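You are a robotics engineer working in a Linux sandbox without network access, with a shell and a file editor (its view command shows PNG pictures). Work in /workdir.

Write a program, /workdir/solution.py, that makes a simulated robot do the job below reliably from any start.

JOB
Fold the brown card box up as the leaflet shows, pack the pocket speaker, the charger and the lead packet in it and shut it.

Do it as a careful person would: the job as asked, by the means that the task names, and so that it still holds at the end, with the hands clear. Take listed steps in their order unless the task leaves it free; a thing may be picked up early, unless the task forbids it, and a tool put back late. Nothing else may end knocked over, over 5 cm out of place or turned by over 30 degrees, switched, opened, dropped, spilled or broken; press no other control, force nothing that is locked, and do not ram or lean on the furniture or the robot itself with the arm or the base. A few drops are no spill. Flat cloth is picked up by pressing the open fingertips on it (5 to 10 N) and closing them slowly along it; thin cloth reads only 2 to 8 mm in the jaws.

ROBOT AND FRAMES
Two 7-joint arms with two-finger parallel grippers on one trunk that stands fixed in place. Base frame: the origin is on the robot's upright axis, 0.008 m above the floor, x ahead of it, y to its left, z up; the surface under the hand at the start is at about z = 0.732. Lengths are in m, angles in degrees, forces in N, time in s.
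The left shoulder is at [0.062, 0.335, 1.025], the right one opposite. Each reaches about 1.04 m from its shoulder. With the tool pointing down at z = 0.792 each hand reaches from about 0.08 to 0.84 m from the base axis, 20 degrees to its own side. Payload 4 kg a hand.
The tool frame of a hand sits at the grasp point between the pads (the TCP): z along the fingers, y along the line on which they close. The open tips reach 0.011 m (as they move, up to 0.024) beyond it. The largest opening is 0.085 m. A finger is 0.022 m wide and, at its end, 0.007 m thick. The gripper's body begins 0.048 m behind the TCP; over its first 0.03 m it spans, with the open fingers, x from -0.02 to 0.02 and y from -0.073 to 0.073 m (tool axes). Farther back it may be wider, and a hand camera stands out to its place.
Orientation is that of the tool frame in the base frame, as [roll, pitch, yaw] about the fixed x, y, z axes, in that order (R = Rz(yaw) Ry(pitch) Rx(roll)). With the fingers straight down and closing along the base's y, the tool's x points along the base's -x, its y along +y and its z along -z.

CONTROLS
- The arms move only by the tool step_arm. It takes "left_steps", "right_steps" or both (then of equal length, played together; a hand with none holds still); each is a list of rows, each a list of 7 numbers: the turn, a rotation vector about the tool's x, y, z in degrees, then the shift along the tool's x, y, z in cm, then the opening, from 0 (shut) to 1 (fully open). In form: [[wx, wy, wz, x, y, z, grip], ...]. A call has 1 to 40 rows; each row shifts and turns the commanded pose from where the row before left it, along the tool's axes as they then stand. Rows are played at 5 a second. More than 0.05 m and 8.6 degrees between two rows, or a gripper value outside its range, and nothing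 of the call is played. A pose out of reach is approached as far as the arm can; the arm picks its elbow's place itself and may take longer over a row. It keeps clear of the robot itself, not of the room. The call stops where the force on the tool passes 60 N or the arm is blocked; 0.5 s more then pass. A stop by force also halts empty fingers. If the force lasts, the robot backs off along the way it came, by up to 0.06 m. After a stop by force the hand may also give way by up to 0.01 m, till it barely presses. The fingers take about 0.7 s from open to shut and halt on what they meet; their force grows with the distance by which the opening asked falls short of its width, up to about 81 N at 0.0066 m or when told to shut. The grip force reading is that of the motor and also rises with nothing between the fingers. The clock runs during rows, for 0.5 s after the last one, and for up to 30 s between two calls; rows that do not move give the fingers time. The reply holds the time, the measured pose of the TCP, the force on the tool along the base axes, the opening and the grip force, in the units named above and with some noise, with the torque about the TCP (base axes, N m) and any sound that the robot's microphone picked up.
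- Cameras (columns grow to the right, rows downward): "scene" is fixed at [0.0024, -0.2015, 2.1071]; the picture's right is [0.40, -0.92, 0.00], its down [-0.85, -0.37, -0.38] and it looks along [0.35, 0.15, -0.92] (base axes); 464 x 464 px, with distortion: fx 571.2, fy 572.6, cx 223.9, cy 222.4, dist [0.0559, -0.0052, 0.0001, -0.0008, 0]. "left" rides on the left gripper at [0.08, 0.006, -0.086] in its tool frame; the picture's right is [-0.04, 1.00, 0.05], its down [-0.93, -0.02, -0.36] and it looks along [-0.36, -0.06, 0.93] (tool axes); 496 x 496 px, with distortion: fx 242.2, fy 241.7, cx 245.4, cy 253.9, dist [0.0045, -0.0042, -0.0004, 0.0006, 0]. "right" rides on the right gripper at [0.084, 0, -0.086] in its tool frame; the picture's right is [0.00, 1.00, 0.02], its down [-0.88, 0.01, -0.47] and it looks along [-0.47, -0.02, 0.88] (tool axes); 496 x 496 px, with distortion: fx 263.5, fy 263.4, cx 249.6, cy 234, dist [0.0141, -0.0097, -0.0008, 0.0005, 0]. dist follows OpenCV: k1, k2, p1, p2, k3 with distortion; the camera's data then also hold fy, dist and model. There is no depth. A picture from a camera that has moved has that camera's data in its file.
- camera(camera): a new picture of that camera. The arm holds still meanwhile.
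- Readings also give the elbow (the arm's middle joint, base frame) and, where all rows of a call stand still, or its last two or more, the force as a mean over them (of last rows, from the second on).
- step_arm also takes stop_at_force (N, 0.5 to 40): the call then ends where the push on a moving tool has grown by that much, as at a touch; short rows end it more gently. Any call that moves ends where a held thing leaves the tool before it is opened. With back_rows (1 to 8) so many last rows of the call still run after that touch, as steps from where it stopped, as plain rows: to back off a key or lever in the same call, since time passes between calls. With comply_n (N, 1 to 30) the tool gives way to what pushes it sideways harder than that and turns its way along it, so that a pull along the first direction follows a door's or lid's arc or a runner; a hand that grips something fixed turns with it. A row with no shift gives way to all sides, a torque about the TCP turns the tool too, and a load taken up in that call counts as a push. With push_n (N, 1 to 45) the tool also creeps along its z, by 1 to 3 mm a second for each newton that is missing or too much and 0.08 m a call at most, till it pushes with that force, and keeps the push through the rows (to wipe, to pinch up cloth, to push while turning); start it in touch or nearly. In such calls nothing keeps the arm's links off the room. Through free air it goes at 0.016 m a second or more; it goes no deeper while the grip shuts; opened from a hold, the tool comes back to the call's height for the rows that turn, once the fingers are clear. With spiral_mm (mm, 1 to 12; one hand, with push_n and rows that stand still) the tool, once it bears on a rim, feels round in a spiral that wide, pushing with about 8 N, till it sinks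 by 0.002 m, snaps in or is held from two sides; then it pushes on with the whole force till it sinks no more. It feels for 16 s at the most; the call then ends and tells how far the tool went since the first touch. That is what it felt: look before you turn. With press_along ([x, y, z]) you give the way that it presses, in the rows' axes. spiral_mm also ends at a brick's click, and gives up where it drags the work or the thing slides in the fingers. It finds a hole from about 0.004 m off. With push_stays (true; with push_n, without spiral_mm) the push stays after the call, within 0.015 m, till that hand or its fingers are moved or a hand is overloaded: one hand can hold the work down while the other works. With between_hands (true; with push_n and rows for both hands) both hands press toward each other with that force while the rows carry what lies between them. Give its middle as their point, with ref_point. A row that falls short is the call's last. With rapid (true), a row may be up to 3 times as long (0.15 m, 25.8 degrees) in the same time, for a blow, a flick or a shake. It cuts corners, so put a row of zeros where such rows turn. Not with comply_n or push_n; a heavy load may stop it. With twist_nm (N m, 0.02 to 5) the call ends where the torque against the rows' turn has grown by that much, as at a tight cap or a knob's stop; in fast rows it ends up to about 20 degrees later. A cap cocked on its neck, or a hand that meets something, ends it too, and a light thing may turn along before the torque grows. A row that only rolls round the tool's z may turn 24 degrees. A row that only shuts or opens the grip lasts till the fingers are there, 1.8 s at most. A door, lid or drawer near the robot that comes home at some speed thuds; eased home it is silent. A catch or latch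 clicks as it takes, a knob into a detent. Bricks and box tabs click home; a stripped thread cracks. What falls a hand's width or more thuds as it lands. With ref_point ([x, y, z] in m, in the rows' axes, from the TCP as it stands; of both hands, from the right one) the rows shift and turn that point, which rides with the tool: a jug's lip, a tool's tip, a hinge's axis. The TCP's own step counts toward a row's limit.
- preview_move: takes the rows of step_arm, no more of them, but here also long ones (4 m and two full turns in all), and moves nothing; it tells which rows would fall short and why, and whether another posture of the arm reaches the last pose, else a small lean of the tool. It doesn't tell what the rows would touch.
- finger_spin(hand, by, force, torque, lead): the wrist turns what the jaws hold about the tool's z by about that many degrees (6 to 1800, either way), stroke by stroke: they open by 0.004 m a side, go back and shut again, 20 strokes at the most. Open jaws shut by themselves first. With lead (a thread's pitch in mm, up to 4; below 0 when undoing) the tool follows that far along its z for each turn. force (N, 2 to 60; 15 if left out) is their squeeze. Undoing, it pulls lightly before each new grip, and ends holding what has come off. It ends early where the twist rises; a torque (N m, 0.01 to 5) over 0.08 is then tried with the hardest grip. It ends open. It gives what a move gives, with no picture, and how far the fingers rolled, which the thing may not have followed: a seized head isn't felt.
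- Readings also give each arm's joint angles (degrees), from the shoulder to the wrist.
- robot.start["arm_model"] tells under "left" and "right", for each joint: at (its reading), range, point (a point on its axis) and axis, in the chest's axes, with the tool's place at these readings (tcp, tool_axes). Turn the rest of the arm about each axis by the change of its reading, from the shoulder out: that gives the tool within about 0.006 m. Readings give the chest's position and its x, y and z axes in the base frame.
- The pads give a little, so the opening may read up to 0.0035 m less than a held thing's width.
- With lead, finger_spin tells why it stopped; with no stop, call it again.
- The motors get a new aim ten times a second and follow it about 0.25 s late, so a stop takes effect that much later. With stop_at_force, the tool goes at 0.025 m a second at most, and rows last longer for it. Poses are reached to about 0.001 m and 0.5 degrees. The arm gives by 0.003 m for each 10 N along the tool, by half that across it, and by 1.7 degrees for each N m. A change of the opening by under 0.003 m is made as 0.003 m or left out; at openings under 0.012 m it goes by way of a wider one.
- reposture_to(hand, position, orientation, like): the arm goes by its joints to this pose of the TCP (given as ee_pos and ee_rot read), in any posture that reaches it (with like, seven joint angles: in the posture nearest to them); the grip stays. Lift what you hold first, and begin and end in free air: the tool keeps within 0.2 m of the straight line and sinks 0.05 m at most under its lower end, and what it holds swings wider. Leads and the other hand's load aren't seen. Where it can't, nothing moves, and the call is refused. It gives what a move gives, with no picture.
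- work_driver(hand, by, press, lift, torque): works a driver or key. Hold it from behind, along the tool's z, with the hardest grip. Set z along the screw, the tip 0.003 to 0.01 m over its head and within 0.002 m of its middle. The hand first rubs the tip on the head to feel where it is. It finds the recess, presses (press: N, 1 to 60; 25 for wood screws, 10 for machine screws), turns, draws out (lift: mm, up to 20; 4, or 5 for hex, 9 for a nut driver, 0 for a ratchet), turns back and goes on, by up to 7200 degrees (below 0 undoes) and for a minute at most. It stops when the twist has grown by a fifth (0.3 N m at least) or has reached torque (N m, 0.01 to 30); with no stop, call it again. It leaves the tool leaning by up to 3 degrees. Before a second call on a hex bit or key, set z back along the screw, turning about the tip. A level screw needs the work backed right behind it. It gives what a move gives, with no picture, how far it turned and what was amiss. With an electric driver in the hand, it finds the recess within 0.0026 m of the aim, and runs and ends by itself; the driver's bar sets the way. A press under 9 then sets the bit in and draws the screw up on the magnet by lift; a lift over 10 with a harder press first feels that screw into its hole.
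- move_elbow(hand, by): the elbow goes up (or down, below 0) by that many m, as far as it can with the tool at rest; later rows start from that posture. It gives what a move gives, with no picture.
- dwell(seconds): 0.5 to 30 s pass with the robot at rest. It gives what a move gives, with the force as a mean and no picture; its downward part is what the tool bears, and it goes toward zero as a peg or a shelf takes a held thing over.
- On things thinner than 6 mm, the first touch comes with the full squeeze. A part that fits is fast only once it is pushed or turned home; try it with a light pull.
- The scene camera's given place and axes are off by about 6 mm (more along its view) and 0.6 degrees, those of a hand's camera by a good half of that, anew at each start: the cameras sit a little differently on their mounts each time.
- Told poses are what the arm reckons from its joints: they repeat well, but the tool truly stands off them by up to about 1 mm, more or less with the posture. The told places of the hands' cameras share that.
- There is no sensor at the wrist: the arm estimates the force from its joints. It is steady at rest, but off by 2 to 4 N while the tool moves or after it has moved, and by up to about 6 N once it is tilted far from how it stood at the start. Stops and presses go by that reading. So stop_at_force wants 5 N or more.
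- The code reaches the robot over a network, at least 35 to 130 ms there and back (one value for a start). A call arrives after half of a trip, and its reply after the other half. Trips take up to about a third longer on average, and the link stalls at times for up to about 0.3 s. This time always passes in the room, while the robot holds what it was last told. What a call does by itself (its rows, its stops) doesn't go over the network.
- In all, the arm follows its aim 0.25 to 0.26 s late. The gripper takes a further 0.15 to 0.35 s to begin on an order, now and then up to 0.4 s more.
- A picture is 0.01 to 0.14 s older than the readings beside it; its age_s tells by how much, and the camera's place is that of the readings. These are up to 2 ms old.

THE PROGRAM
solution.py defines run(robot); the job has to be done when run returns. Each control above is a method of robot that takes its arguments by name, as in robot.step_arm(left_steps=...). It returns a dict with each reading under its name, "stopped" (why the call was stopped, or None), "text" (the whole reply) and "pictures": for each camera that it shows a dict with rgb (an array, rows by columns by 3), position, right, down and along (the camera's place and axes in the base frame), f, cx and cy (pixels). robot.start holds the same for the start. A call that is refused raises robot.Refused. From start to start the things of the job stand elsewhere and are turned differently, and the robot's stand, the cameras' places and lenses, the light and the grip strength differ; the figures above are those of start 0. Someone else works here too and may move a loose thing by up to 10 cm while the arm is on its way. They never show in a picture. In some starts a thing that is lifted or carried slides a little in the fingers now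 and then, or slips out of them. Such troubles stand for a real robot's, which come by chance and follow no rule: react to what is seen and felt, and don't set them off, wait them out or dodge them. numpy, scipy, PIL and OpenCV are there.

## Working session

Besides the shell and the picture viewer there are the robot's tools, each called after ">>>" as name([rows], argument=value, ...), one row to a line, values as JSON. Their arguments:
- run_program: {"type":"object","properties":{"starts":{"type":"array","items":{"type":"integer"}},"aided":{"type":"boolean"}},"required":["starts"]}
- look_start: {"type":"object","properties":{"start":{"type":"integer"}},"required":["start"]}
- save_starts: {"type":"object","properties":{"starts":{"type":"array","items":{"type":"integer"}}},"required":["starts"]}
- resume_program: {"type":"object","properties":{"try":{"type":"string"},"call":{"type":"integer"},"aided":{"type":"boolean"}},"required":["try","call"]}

Start 0 reads:
clock: 0.0
left_ee_pos: [0.4494, 0.437, 1.0305]
left_ee_rot: [-180.0, 0.0, -180.0]
left_force: [0.0, 0.0, 0.0]
left_wrist_torque: [0.0, 0.0, 0.0]
left_grip_width: 0.0853
left_grasp_force: 0.1
left_joint angles: [24.0, 18.4, 53.5, 94.2, -15.2, 75.1, -148.0]
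left_elbow: [0.1891, 0.2809, 1.422]
right_ee_pos: [0.3761, 0.0054, 1.0579]
right_ee_rot: [179.9, 0.0, -180.0]
right_force: [0.0, 0.0, 0.0]
right_wrist_torque: [0.0, 0.0, 0.0]
right_grip_width: 0.0853
right_grasp_force: 0.1
right_joint angles: [47.5, 20.8, 1.5, 78.4, -0.6, 80.7, 134.0]
right_elbow: [0.165, -0.223, 1.4179]
chest position: [-0.0001, 0.0002, 1.0248]
chest axes: [[1.0, 0.0004, 0.0], [-0.0004, 1.0, 0.0], [0.0, 0.0, 1.0]]
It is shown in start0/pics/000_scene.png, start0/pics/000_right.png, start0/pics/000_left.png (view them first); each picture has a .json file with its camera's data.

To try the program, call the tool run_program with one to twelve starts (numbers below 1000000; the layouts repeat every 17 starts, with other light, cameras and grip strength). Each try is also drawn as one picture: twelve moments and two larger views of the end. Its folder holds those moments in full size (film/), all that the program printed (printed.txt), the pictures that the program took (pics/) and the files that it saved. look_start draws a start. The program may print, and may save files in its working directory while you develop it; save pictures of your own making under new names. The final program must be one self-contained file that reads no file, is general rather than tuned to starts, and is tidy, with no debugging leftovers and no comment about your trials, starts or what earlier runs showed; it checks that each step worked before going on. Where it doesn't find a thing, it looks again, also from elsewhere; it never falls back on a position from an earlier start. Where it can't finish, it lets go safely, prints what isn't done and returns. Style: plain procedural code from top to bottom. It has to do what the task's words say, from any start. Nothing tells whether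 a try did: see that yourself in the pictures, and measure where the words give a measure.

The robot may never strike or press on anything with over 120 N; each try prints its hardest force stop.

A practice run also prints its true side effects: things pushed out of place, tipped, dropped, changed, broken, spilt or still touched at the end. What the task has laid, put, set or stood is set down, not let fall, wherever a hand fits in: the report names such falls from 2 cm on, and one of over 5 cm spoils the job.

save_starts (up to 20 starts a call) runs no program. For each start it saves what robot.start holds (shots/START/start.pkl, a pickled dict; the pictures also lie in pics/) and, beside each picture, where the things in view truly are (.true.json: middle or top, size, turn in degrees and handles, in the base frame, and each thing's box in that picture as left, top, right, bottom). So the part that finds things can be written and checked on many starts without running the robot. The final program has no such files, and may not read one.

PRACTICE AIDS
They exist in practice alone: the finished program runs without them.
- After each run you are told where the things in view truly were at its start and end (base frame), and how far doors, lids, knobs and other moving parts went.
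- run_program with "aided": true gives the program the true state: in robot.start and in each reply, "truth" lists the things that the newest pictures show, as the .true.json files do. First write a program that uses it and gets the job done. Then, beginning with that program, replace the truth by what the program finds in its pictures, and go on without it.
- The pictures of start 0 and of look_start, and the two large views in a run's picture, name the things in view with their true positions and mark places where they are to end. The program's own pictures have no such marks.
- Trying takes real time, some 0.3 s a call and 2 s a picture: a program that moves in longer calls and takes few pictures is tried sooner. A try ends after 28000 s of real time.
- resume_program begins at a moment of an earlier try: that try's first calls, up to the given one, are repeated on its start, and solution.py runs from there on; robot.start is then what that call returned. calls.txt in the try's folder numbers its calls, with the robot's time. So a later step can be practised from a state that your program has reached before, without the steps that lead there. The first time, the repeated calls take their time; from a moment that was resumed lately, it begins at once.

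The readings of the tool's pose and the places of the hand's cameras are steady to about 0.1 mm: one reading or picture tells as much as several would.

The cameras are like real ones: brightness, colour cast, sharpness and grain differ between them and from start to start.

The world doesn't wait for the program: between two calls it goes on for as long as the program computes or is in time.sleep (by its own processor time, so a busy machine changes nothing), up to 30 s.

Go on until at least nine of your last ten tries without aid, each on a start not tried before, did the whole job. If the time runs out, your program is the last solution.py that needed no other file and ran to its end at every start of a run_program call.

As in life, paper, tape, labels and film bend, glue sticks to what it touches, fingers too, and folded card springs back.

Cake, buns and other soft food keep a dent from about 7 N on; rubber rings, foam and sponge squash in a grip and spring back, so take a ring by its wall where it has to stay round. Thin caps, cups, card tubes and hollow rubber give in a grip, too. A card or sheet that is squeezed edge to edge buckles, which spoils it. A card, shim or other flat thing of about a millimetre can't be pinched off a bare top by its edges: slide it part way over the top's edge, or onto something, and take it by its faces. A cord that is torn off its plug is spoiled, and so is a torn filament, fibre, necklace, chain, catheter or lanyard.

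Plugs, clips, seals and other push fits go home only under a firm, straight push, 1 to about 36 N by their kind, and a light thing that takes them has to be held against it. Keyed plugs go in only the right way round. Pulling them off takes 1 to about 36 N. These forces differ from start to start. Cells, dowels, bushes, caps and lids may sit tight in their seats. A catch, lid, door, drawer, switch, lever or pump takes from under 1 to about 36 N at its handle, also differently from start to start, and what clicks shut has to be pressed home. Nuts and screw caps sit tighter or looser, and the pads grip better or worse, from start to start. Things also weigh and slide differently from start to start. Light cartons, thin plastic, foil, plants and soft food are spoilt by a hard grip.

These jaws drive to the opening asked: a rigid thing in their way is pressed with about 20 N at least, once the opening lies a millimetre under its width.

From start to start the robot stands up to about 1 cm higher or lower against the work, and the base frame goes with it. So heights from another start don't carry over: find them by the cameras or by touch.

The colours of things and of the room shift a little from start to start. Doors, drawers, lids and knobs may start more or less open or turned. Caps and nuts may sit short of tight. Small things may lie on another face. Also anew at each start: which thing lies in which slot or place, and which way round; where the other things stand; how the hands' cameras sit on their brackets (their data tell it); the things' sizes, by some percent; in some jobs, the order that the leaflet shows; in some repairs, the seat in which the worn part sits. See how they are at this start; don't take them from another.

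```bash
cd /workdir && ls -laR . | head -50 && cat start0/pics/*.json
```

```text
.:
total 16
drwxr-xr-x  4 agent agent 4096 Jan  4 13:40 .
drwxr-xr-x 22 root  root  4096 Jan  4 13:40 ..
drwxr-xr-x  2 agent agent 4096 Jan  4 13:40 pics
drwxr-xr-x  3 agent agent 4096 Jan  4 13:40 start0

./pics:
total 8
drwxr-xr-x 2 agent agent 4096 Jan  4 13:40 .
drwxr-xr-x 4 agent agent 4096 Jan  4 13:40 ..

./start0:
total 12
drwxr-xr-x 3 agent agent 4096 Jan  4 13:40 .
drwxr-xr-x 4 agent agent 4096 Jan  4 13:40 ..
drwxr-xr-x 2 agent agent 4096 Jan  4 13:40 pics

./start0/pics:
total 976
drwxr-xr-x 2 agent agent   4096 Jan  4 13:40 .
drwxr-xr-x 3 agent agent   4096 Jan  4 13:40 ..
-rw-r--r-- 1 agent agent    277 Jan  1  1970 000_left.json
-rw-r--r-- 1 agent agent 337728 Jan  1  1970 000_left.png
-rw-r--r-- 1 agent agent    278 Jan  1  1970 000_right.json
-rw-r--r-- 1 agent agent 347565 Jan  1  1970 000_right.png
-rw-r--r-- 1 agent agent    278 Jan  1  1970 000_scene.json
-rw-r--r-- 1 agent agent 290014 Jan  1  1970 000_scene.png
{"position": [0.3695, 0.4423, 1.1158], "right": [0.0429, 0.998, -0.0463], "down": [0.9335, -0.0235, 0.3578], "along": [0.356, -0.0585, -0.9326], "f": 242.2, "cx": 245.4, "cy": 253.9, "fy": 241.7, "dist": [0.0045, -0.0042, -0.0004, 0.0006, 0], "model": "radial", "age_s": 0.116}{"position": [0.2924, 0.0058, 1.1437], "right": [0.0018, 0.9999, -0.0174], "down": [0.8844, 0.0066, 0.4667], "along": [0.4667, -0.0162, -0.8842], "f": 263.5, "cx": 249.6, "cy": 234.0, "fy": 263.4, "dist": [0.0141, -0.0097, -0.0008, 0.0005, 0], "model": "radial", "age_s": 0.104}{"position": [0.0024, -0.2015, 2.1071], "right": [0.4019, -0.9157, 0.0], "down": [-0.8456, -0.3712, -0.3836], "along": [0.3512, 0.1542, -0.9235], "f": 571.2, "cx": 223.9, "cy": 222.4, "fy": 572.6, "dist": [0.0559, -0.0052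, 0.0001, -0.0008, 0], "model": "radial", "age_s": 0.123}
```

View /workdir/start0/pics/000_scene.png

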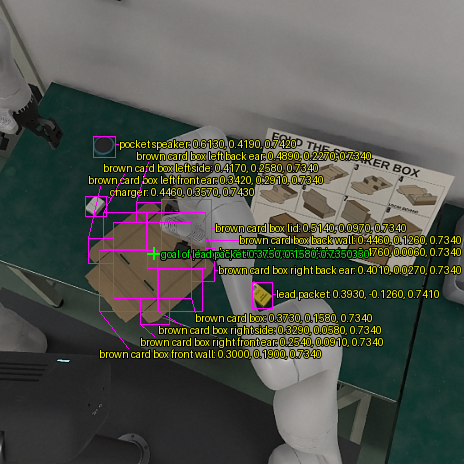

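View /workdir/start0/pics/000_right.png

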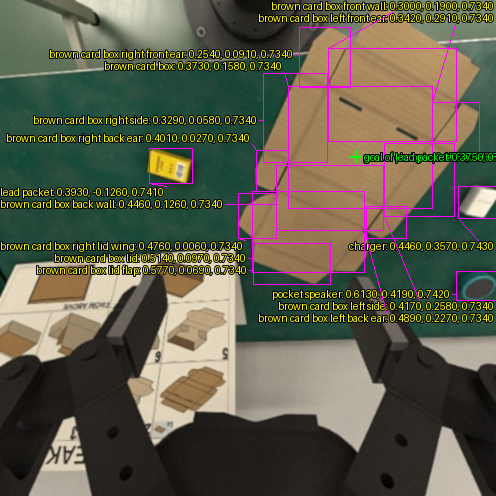

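View /workdir/start0/pics/000_left.png

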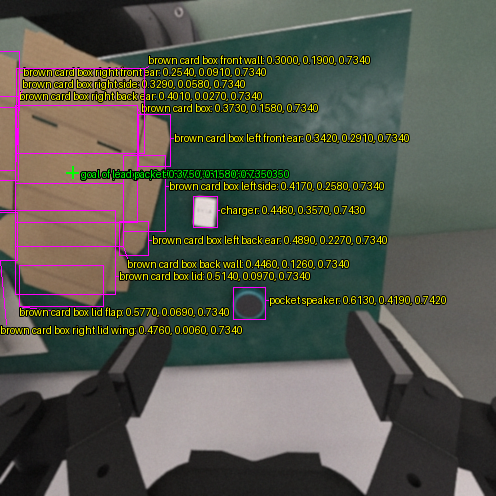

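>>> save_starts(starts=[0,1,2,3,4,5,6,7,8,9,10,11,12,13,14,15,16])

```text
shots/0: start.pkl, pics/000_scene.true.json, pics/000_right.true.json, pics/000_left.true.json
shots/1: start.pkl, pics/000_scene.true.json, pics/000_right.true.json, pics/000_left.true.json
shots/2: start.pkl, pics/000_scene.true.json, pics/000_right.true.json, pics/000_left.true.json
shots/3: start.pkl, pics/000_scene.true.json, pics/000_right.true.json, pics/000_left.true.json
shots/4: start.pkl, pics/000_scene.true.json, pics/000_right.true.json, pics/000_left.true.json
shots/5: start.pkl, pics/000_scene.true.json, pics/000_right.true.json, pics/000_left.true.json
shots/6: start.pkl, pics/000_scene.true.json, pics/000_right.true.json, pics/000_left.true.json
shots/7: start.pkl, pics/000_scene.true.json, pics/000_right.true.json, pics/000_left.true.json
shots/8: start.pkl, pics/000_scene.true.json, pics/000_right.true.json, pics/000_left.true.json
shots/9: start.pkl, pics/000_scene.true.json, pics/000_right.true.json, pics/000_left.true.json
shots/10: start.pkl, pics/000_scene.true.json, pics/000_right.true.json, pics/000_left.true.json
shots/11: start.pkl, pics/000_scene.true.json, pics/000_right.true.json, pics/000_left.true.json
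shots/12: start.pkl, pics/000_scene.true.json, pics/000_right.true.json, pics/000_left.true.json
shots/13: start.pkl, pics/000_scene.true.json, pics/000_right.true.json, pics/000_left.true.json
shots/14: start.pkl, pics/000_scene.true.json, pics/000_right.true.json, pics/000_left.true.json
shots/15: start.pkl, pics/000_scene.true.json, pics/000_right.true.json, pics/000_left.true.json
shots/16: start.pkl, pics/000_scene.true.json, pics/000_right.true.json, pics/000_left.true.json
```

```bash
cd /workdir && ls -R shots | head -30; nproc; free -g; python3 -V; python3 -c "import cv2, scipy, numpy; print(cv2.__version__, scipy.__version__, numpy.__version__)"; pip list 2>/dev/null
```

```text
shots:
0
1
10
11
12
13
14
15
16
2
3
4
5
6
7
8
9

shots/0:
pics
start.pkl

shots/0/pics:
000_left.json
000_left.png
000_left.true.json
000_right.json
000_right.png
000_right.true.json
2
               total        used        free      shared  buff/cache   available
Mem:               3           0           3           0           0           3
Swap:              0           0           0
Python 3.13.15
4.12.0 1.16.1 2.3.5
```

```bash
cd /workdir && cat shots/0/pics/000_scene.true.json; echo; python3 -c "
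import pickle
d=pickle.load(open('shots/0/start.pkl','rb'))
for k,v in d.items():
    if k!='pictures': print(k, v)
for k,v in d['pictures'].items(): print(k,{a:(b if a!='rgb' else b.shape) for a,b in v.items()})
"; pip list 2>/dev/null | head -50; which gcc g++ cc
```

```text
{"time_s": 0.0, "things": [{"name": "brown card box", "centre": [0.373, 0.158, 0.734], "size": [0.173, 0.113, 0.003], "yaw": -114.0, "tilt": 0, "foot_top_z": [0.732, 0.735], "box": [113, 222, 191, 298]}, {"name": "pocket speaker", "centre": [0.613, 0.419, 0.742], "size": [0.058, 0.058, 0.02], "yaw": 80.0, "tilt": 0, "foot_top_z": [0.732, 0.752], "box": [93, 136, 115, 157]}, {"name": "brown card box inside", "top": [0.375, 0.158, 0.735], "size": [0.146, 0.076], "yaw": -114.0}, {"name": "charger", "centre": [0.446, 0.357, 0.743], "size": [0.032, 0.044, 0.021], "yaw": 79.0, "tilt": 0, "foot_top_z": [0.732, 0.753], "box": [85, 196, 106, 216]}, {"name": "lead packet", "centre": [0.393, -0.126, 0.741], "size": [0.033, 0.058, 0.017], "yaw": 163.0, "tilt": 0, "foot_top_z": [0.732, 0.749], "box": [252, 282, 272, 308]}, {"name": "brown card box right back ear", "centre": [0.401, 0.027, 0.734], "handles": [[0.421, 0.023, 0.734]], "moves": "turns", "axis": [-0.4, -0.92, 0.0], "pivot": [0.378, 0.036, 0.734], "now": 0.0, "shut_open": [90.0, 0.0], "box": [191, 257, 214, 281]}, {"name": "brown card box right side", "centre": [0.329, 0.058, 0.734], "moves": "turns", "axis": [-0.92, 0.4, 0.0], "pivot": [0.338, 0.079, 0.734], "now": 0.0, "shut_open": [90.0, 0.0], "box": [158, 269, 202, 311]}, {"name": "brown card box right lid wing", "centre": [0.476, 0.006, 0.734], "handles": [[0.481, -0.01, 0.734]], "moves": "turns", "axis": [-0.92, 0.4, 0.0], "pivot": [0.481, 0.022, 0.734], "now": 0.0, "shut_open": [90.0, 0.0], "box":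 [205, 248, 215, 257]}, {"name": "brown card box left front ear", "centre": [0.342, 0.291, 0.734], "handles": [[0.318, 0.291, 0.734]], "moves": "turns", "axis": [0.4, 0.92, 0.0], "pivot": [0.368, 0.28, 0.734], "now": -0.0, "shut_open": [90.0, 0.0], "box": [88, 238, 113, 263]}, {"name": "brown card box left side", "centre": [0.417, 0.258, 0.734], "moves": "turns", "axis": [0.92, -0.4, 0.0], "pivot": [0.408, 0.238, 0.734], "now": 0.0, "shut_open": [90.0, 0.0], "box": [103, 212, 146, 249]}, {"name": "brown card box back wall", "centre": [0.446, 0.126, 0.734], "moves": "turns", "axis": [-0.4, -0.92, 0.0], "pivot": [0.425, 0.136, 0.734], "now": -0.0, "shut_open": [90.0, 0.0], "box": [147, 212, 205, 268]}, {"name": "brown card box right front ear", "centre": [0.254, 0.091, 0.734], "handles": [[0.236, 0.104, 0.734]], "moves": "turns", "axis": [0.4, 0.92, 0.0], "pivot": [0.28, 0.079, 0.734], "now": -0.0, "shut_open": [90.0, 0.0], "box": [140, 298, 169, 324]}, {"name": "brown card box lid", "centre": [0.514, 0.097, 0.734], "moves": "turns", "axis": [-0.4, -0.92, 0.0], "pivot": [0.466, 0.118, 0.734], "now": -0.0, "shut_open": [90.0, 0.0], "box": [161, 199, 211, 256]}, {"name": "brown card box left back ear", "centre": [0.489, 0.227, 0.734], "handles": [[0.503, 0.211, 0.734]], "moves": "turns", "axis": [-0.4, -0.92, 0.0], "pivot": [0.466, 0.237, 0.734], "now": 0.0, "shut_open": [90.0, 0.0], "box": [136, 202, 161, 222]}, {"name": "brown card box front wall", "centre": [0.3, 0.19, 0.734], "moves": "turns", "axis": [0.4, 0.92, 0.0], "pivot": [0.321, 0.181, 0.734], "now": -0.0, "shut_open": [90.0, 0.0], "box": [99, 250, 157, 311]}, {"name": "brown card box lid flap", "centre": [0.577, 0.069, 0.734], "handles": [[0.587, 0.065, 0.734]], "moves": "turns", "axis": [-0.4, -0.92, 0.0], "pivot":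 [0.561, 0.076, 0.734], "now": 0.0, "shut_open": [90.0, 0.0]}]}
stopped None
text clock: 0.0
left_ee_pos: [0.4494, 0.437, 1.0305]
left_ee_rot: [-180.0, 0.0, -180.0]
left_force: [0.0, 0.0, 0.0]
left_wrist_torque: [0.0, 0.0, 0.0]
left_grip_width: 0.0853
left_grasp_force: 0.1
left_joint angles: [24.0, 18.4, 53.5, 94.2, -15.2, 75.1, -148.0]
left_elbow: [0.1891, 0.2809, 1.422]
right_ee_pos: [0.3761, 0.0054, 1.0579]
right_ee_rot: [179.9, 0.0, -180.0]
right_force: [0.0, 0.0, 0.0]
right_wrist_torque: [0.0, 0.0, 0.0]
right_grip_width: 0.0853
right_grasp_force: 0.1
right_joint angles: [47.5, 20.8, 1.5, 78.4, -0.6, 80.7, 134.0]
right_elbow: [0.165, -0.223, 1.4179]
chest position: [-0.0001, 0.0002, 1.0248]
chest axes: [[1.0, 0.0004, 0.0], [-0.0004, 1.0, 0.0], [0.0, 0.0, 1.0]]
clock 0.0
left_ee_pos [0.4494, 0.437, 1.0305]
left_ee_rot [-180.0, 0.0, -180.0]
left_force [0.0, 0.0, 0.0]
left_wrist_torque [0.0, 0.0, 0.0]
left_grip_width 0.0853
left_grasp_force 0.1
left_joint angles [24.0, 18.4, 53.5, 94.2, -15.2, 75.1, -148.0]
left_elbow [0.1891, 0.2809, 1.422]
right_ee_pos [0.3761, 0.0054, 1.0579]
right_ee_rot [179.9, 0.0, -180.0]
right_force [0.0, 0.0, 0.0]
right_wrist_torque [0.0, 0.0, 0.0]
right_grip_width 0.0853
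right_grasp_force 0.1
right_joint angles [47.5, 20.8, 1.5, 78.4, -0.6, 80.7, 134.0]
right_elbow [0.165, -0.223, 1.4179]
chest position [-0.0001, 0.0002, 1.0248]
chest axes [[1.0, 0.0004, 0.0], [-0.0004, 1.0, 0.0], [0.0, 0.0, 1.0]]
arm_model {'left': {'at': [23.97, 18.44, 53.46, 94.18, -15.23, 75.11, -147.95], 'range': [[-175.0, 175.0], [-126.0, 126.0], [-175.0, 175.0], [2.0, 145.0], [-175.0, 175.0], [-117.0, 117.0], [-175.0, 175.0]], 'point': [[0.06, 0.33, -0.1284], [0.0622, 0.3349, 0.0], [0.1256, 0.3137, 0.1996], [0.1893, 0.2812, 0.3975], [0.3629, 0.3827, 0.3423], [0.4498, 0.4368, 0.3151], [0.4499, 0.4367, 0.1477]], 'axis': [[0.0, 0.0, -1.0], [0.4062, 0.9138, 0.0], [0.2891, -0.1285, 0.9486], [-0.4546, 0.8537, 0.2542], [0.8192, 0.5128, -0.257], [-0.5305, 0.8477, 0.0004], [-0.0003, 0.0003, -1.0]], 'slides': [False, False, False, False, False, False, False], 'tcp': [0.4498, 0.4368, 0.0056], 'tool_axes': [[-1.0, 0.0002, 0.0003], [0.0002, 1.0, 0.0003], [-0.0003, 0.0003, -1.0]]}, 'right': {'at': [47.5, 20.84, 1.53, 78.4, -0.6, 80.66, 134.0], 'range': [[-175.0, 175.0], [-126.0, 126.0], [-175.0, 175.0], [2.0, 145.0], [-175.0, 175.0], [-117.0, 117.0], [-175.0, 175.0]], 'point': [[0.06, -0.33, -0.1284], [0.064, -0.3336, 0.0], [0.1192, -0.2828, 0.1966], [0.1652, -0.2232, 0.3932], [0.3035, -0.0708, 0.3597], [0.3761, 0.0045, 0.3427], [0.3761, 0.005, 0.1753]], 'axis': [[0.0, 0.0, 1.0], [-0.7373, 0.6755, 0.0], [-0.2403, -0.2623, -0.9346], [-0.7202, 0.6937, -0.0095], [-0.6858, -0.7099, 0.1604], [-0.7191, 0.6949, 0.0008], [-0.0008, -0.002, 1.0]], 'slides': [False, False, False, False, False, False, False], 'tcp': [0.3762, 0.0053, 0.0332], 'tool_axes': [[-1.0, 0.0003, -0.0008], [0.0003, 1.0, 0.002], [0.0008, 0.002, -1.0]]}}
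scene {'position': array([ 0.0024, -0.2015,  2.1071]), 'right': array([ 0.4019, -0.9157,  0.    ]), 'down': array([-0.8456, -0.3712, -0.3836]), 'along': array([ 0.3512,  0.1542, -0.9235]), 'f': 571.2, 'cx': 223.9, 'cy': 222.4, 'fy': 572.6, 'dist': array([ 0.0559, -0.0052,  0.0001, -0.0008,  0.    ]), 'model': 'radial', 'age_s': 0.123, 'rgb': (464, 464, 3)}
right {'position': array([0.2924, 0.0058, 1.1437]), 'right': array([ 0.0018,  0.9999, -0.0174]), 'down': array([0.8844, 0.0066, 0.4667]), 'along': array([ 0.4667, -0.0162, -0.8842]), 'f': 263.5, 'cx': 249.6, 'cy': 234.0, 'fy': 263.4, 'dist': array([ 0.0141, -0.0097, -0.0008,  0.0005,  0.    ]), 'model': 'radial', 'age_s': 0.104, 'rgb': (496, 496, 3)}
left {'position': array([0.3695, 0.4423, 1.1158]), 'right': array([ 0.0429,  0.998 , -0.0463]), 'down': array([ 0.9335, -0.0235,  0.3578]), 'along': array([ 0.356 , -0.0585, -0.9326]), 'f': 242.2, 'cx': 245.4, 'cy': 253.9, 'fy': 241.7, 'dist': array([ 0.0045, -0.0042, -0.0004,  0.0006,  0.    ]), 'model': 'radial', 'age_s': 0.116, 'rgb': (496, 496, 3)}which: no gcc in (/usr/local/sbin:/usr/local/bin:/usr/sbin:/usr/bin:/sbin:/bin)
which: no g++ in (/usr/local/sbin:/usr/local/bin:/usr/sbin:/usr/bin:/sbin:/bin)
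which: no cc in (/usr/local/sbin:/usr/local/bin:/usr/sbin:/usr/bin:/sbin:/bin)
```

```bash
cd /workdir && mkdir -p tmp && python3 -c "
from PIL import Image
for cam in ['scene','right','left']:
    ims=[Image.open(f'shots/{i}/pics/000_{cam}.png') for i in range(17)]
    w=ims[0].size[0]
    for part,(a,b) in enumerate([(0,9),(9,17)]):
        M=Image.new('RGB',(3*w,3*w))
        for k,im in enumerate(ims[a:b]): M.paste(im,((k%3)*w,(k//3)*w))
        M.save(f'tmp/all_{cam}_{part}.png')
im=Image.open('shots/0/pics/000_scene.png').crop((240,115,440,275)).resize((1200,960),Image.LANCZOS); im.save('tmp/leaf.png')
im=Image.open('shots/0/pics/000_right.png').crop((220,10,496,300)).resize((1104,1160),Image.LANCZOS); im.save('tmp/blank.png')
"
```

```text
(no output)
```

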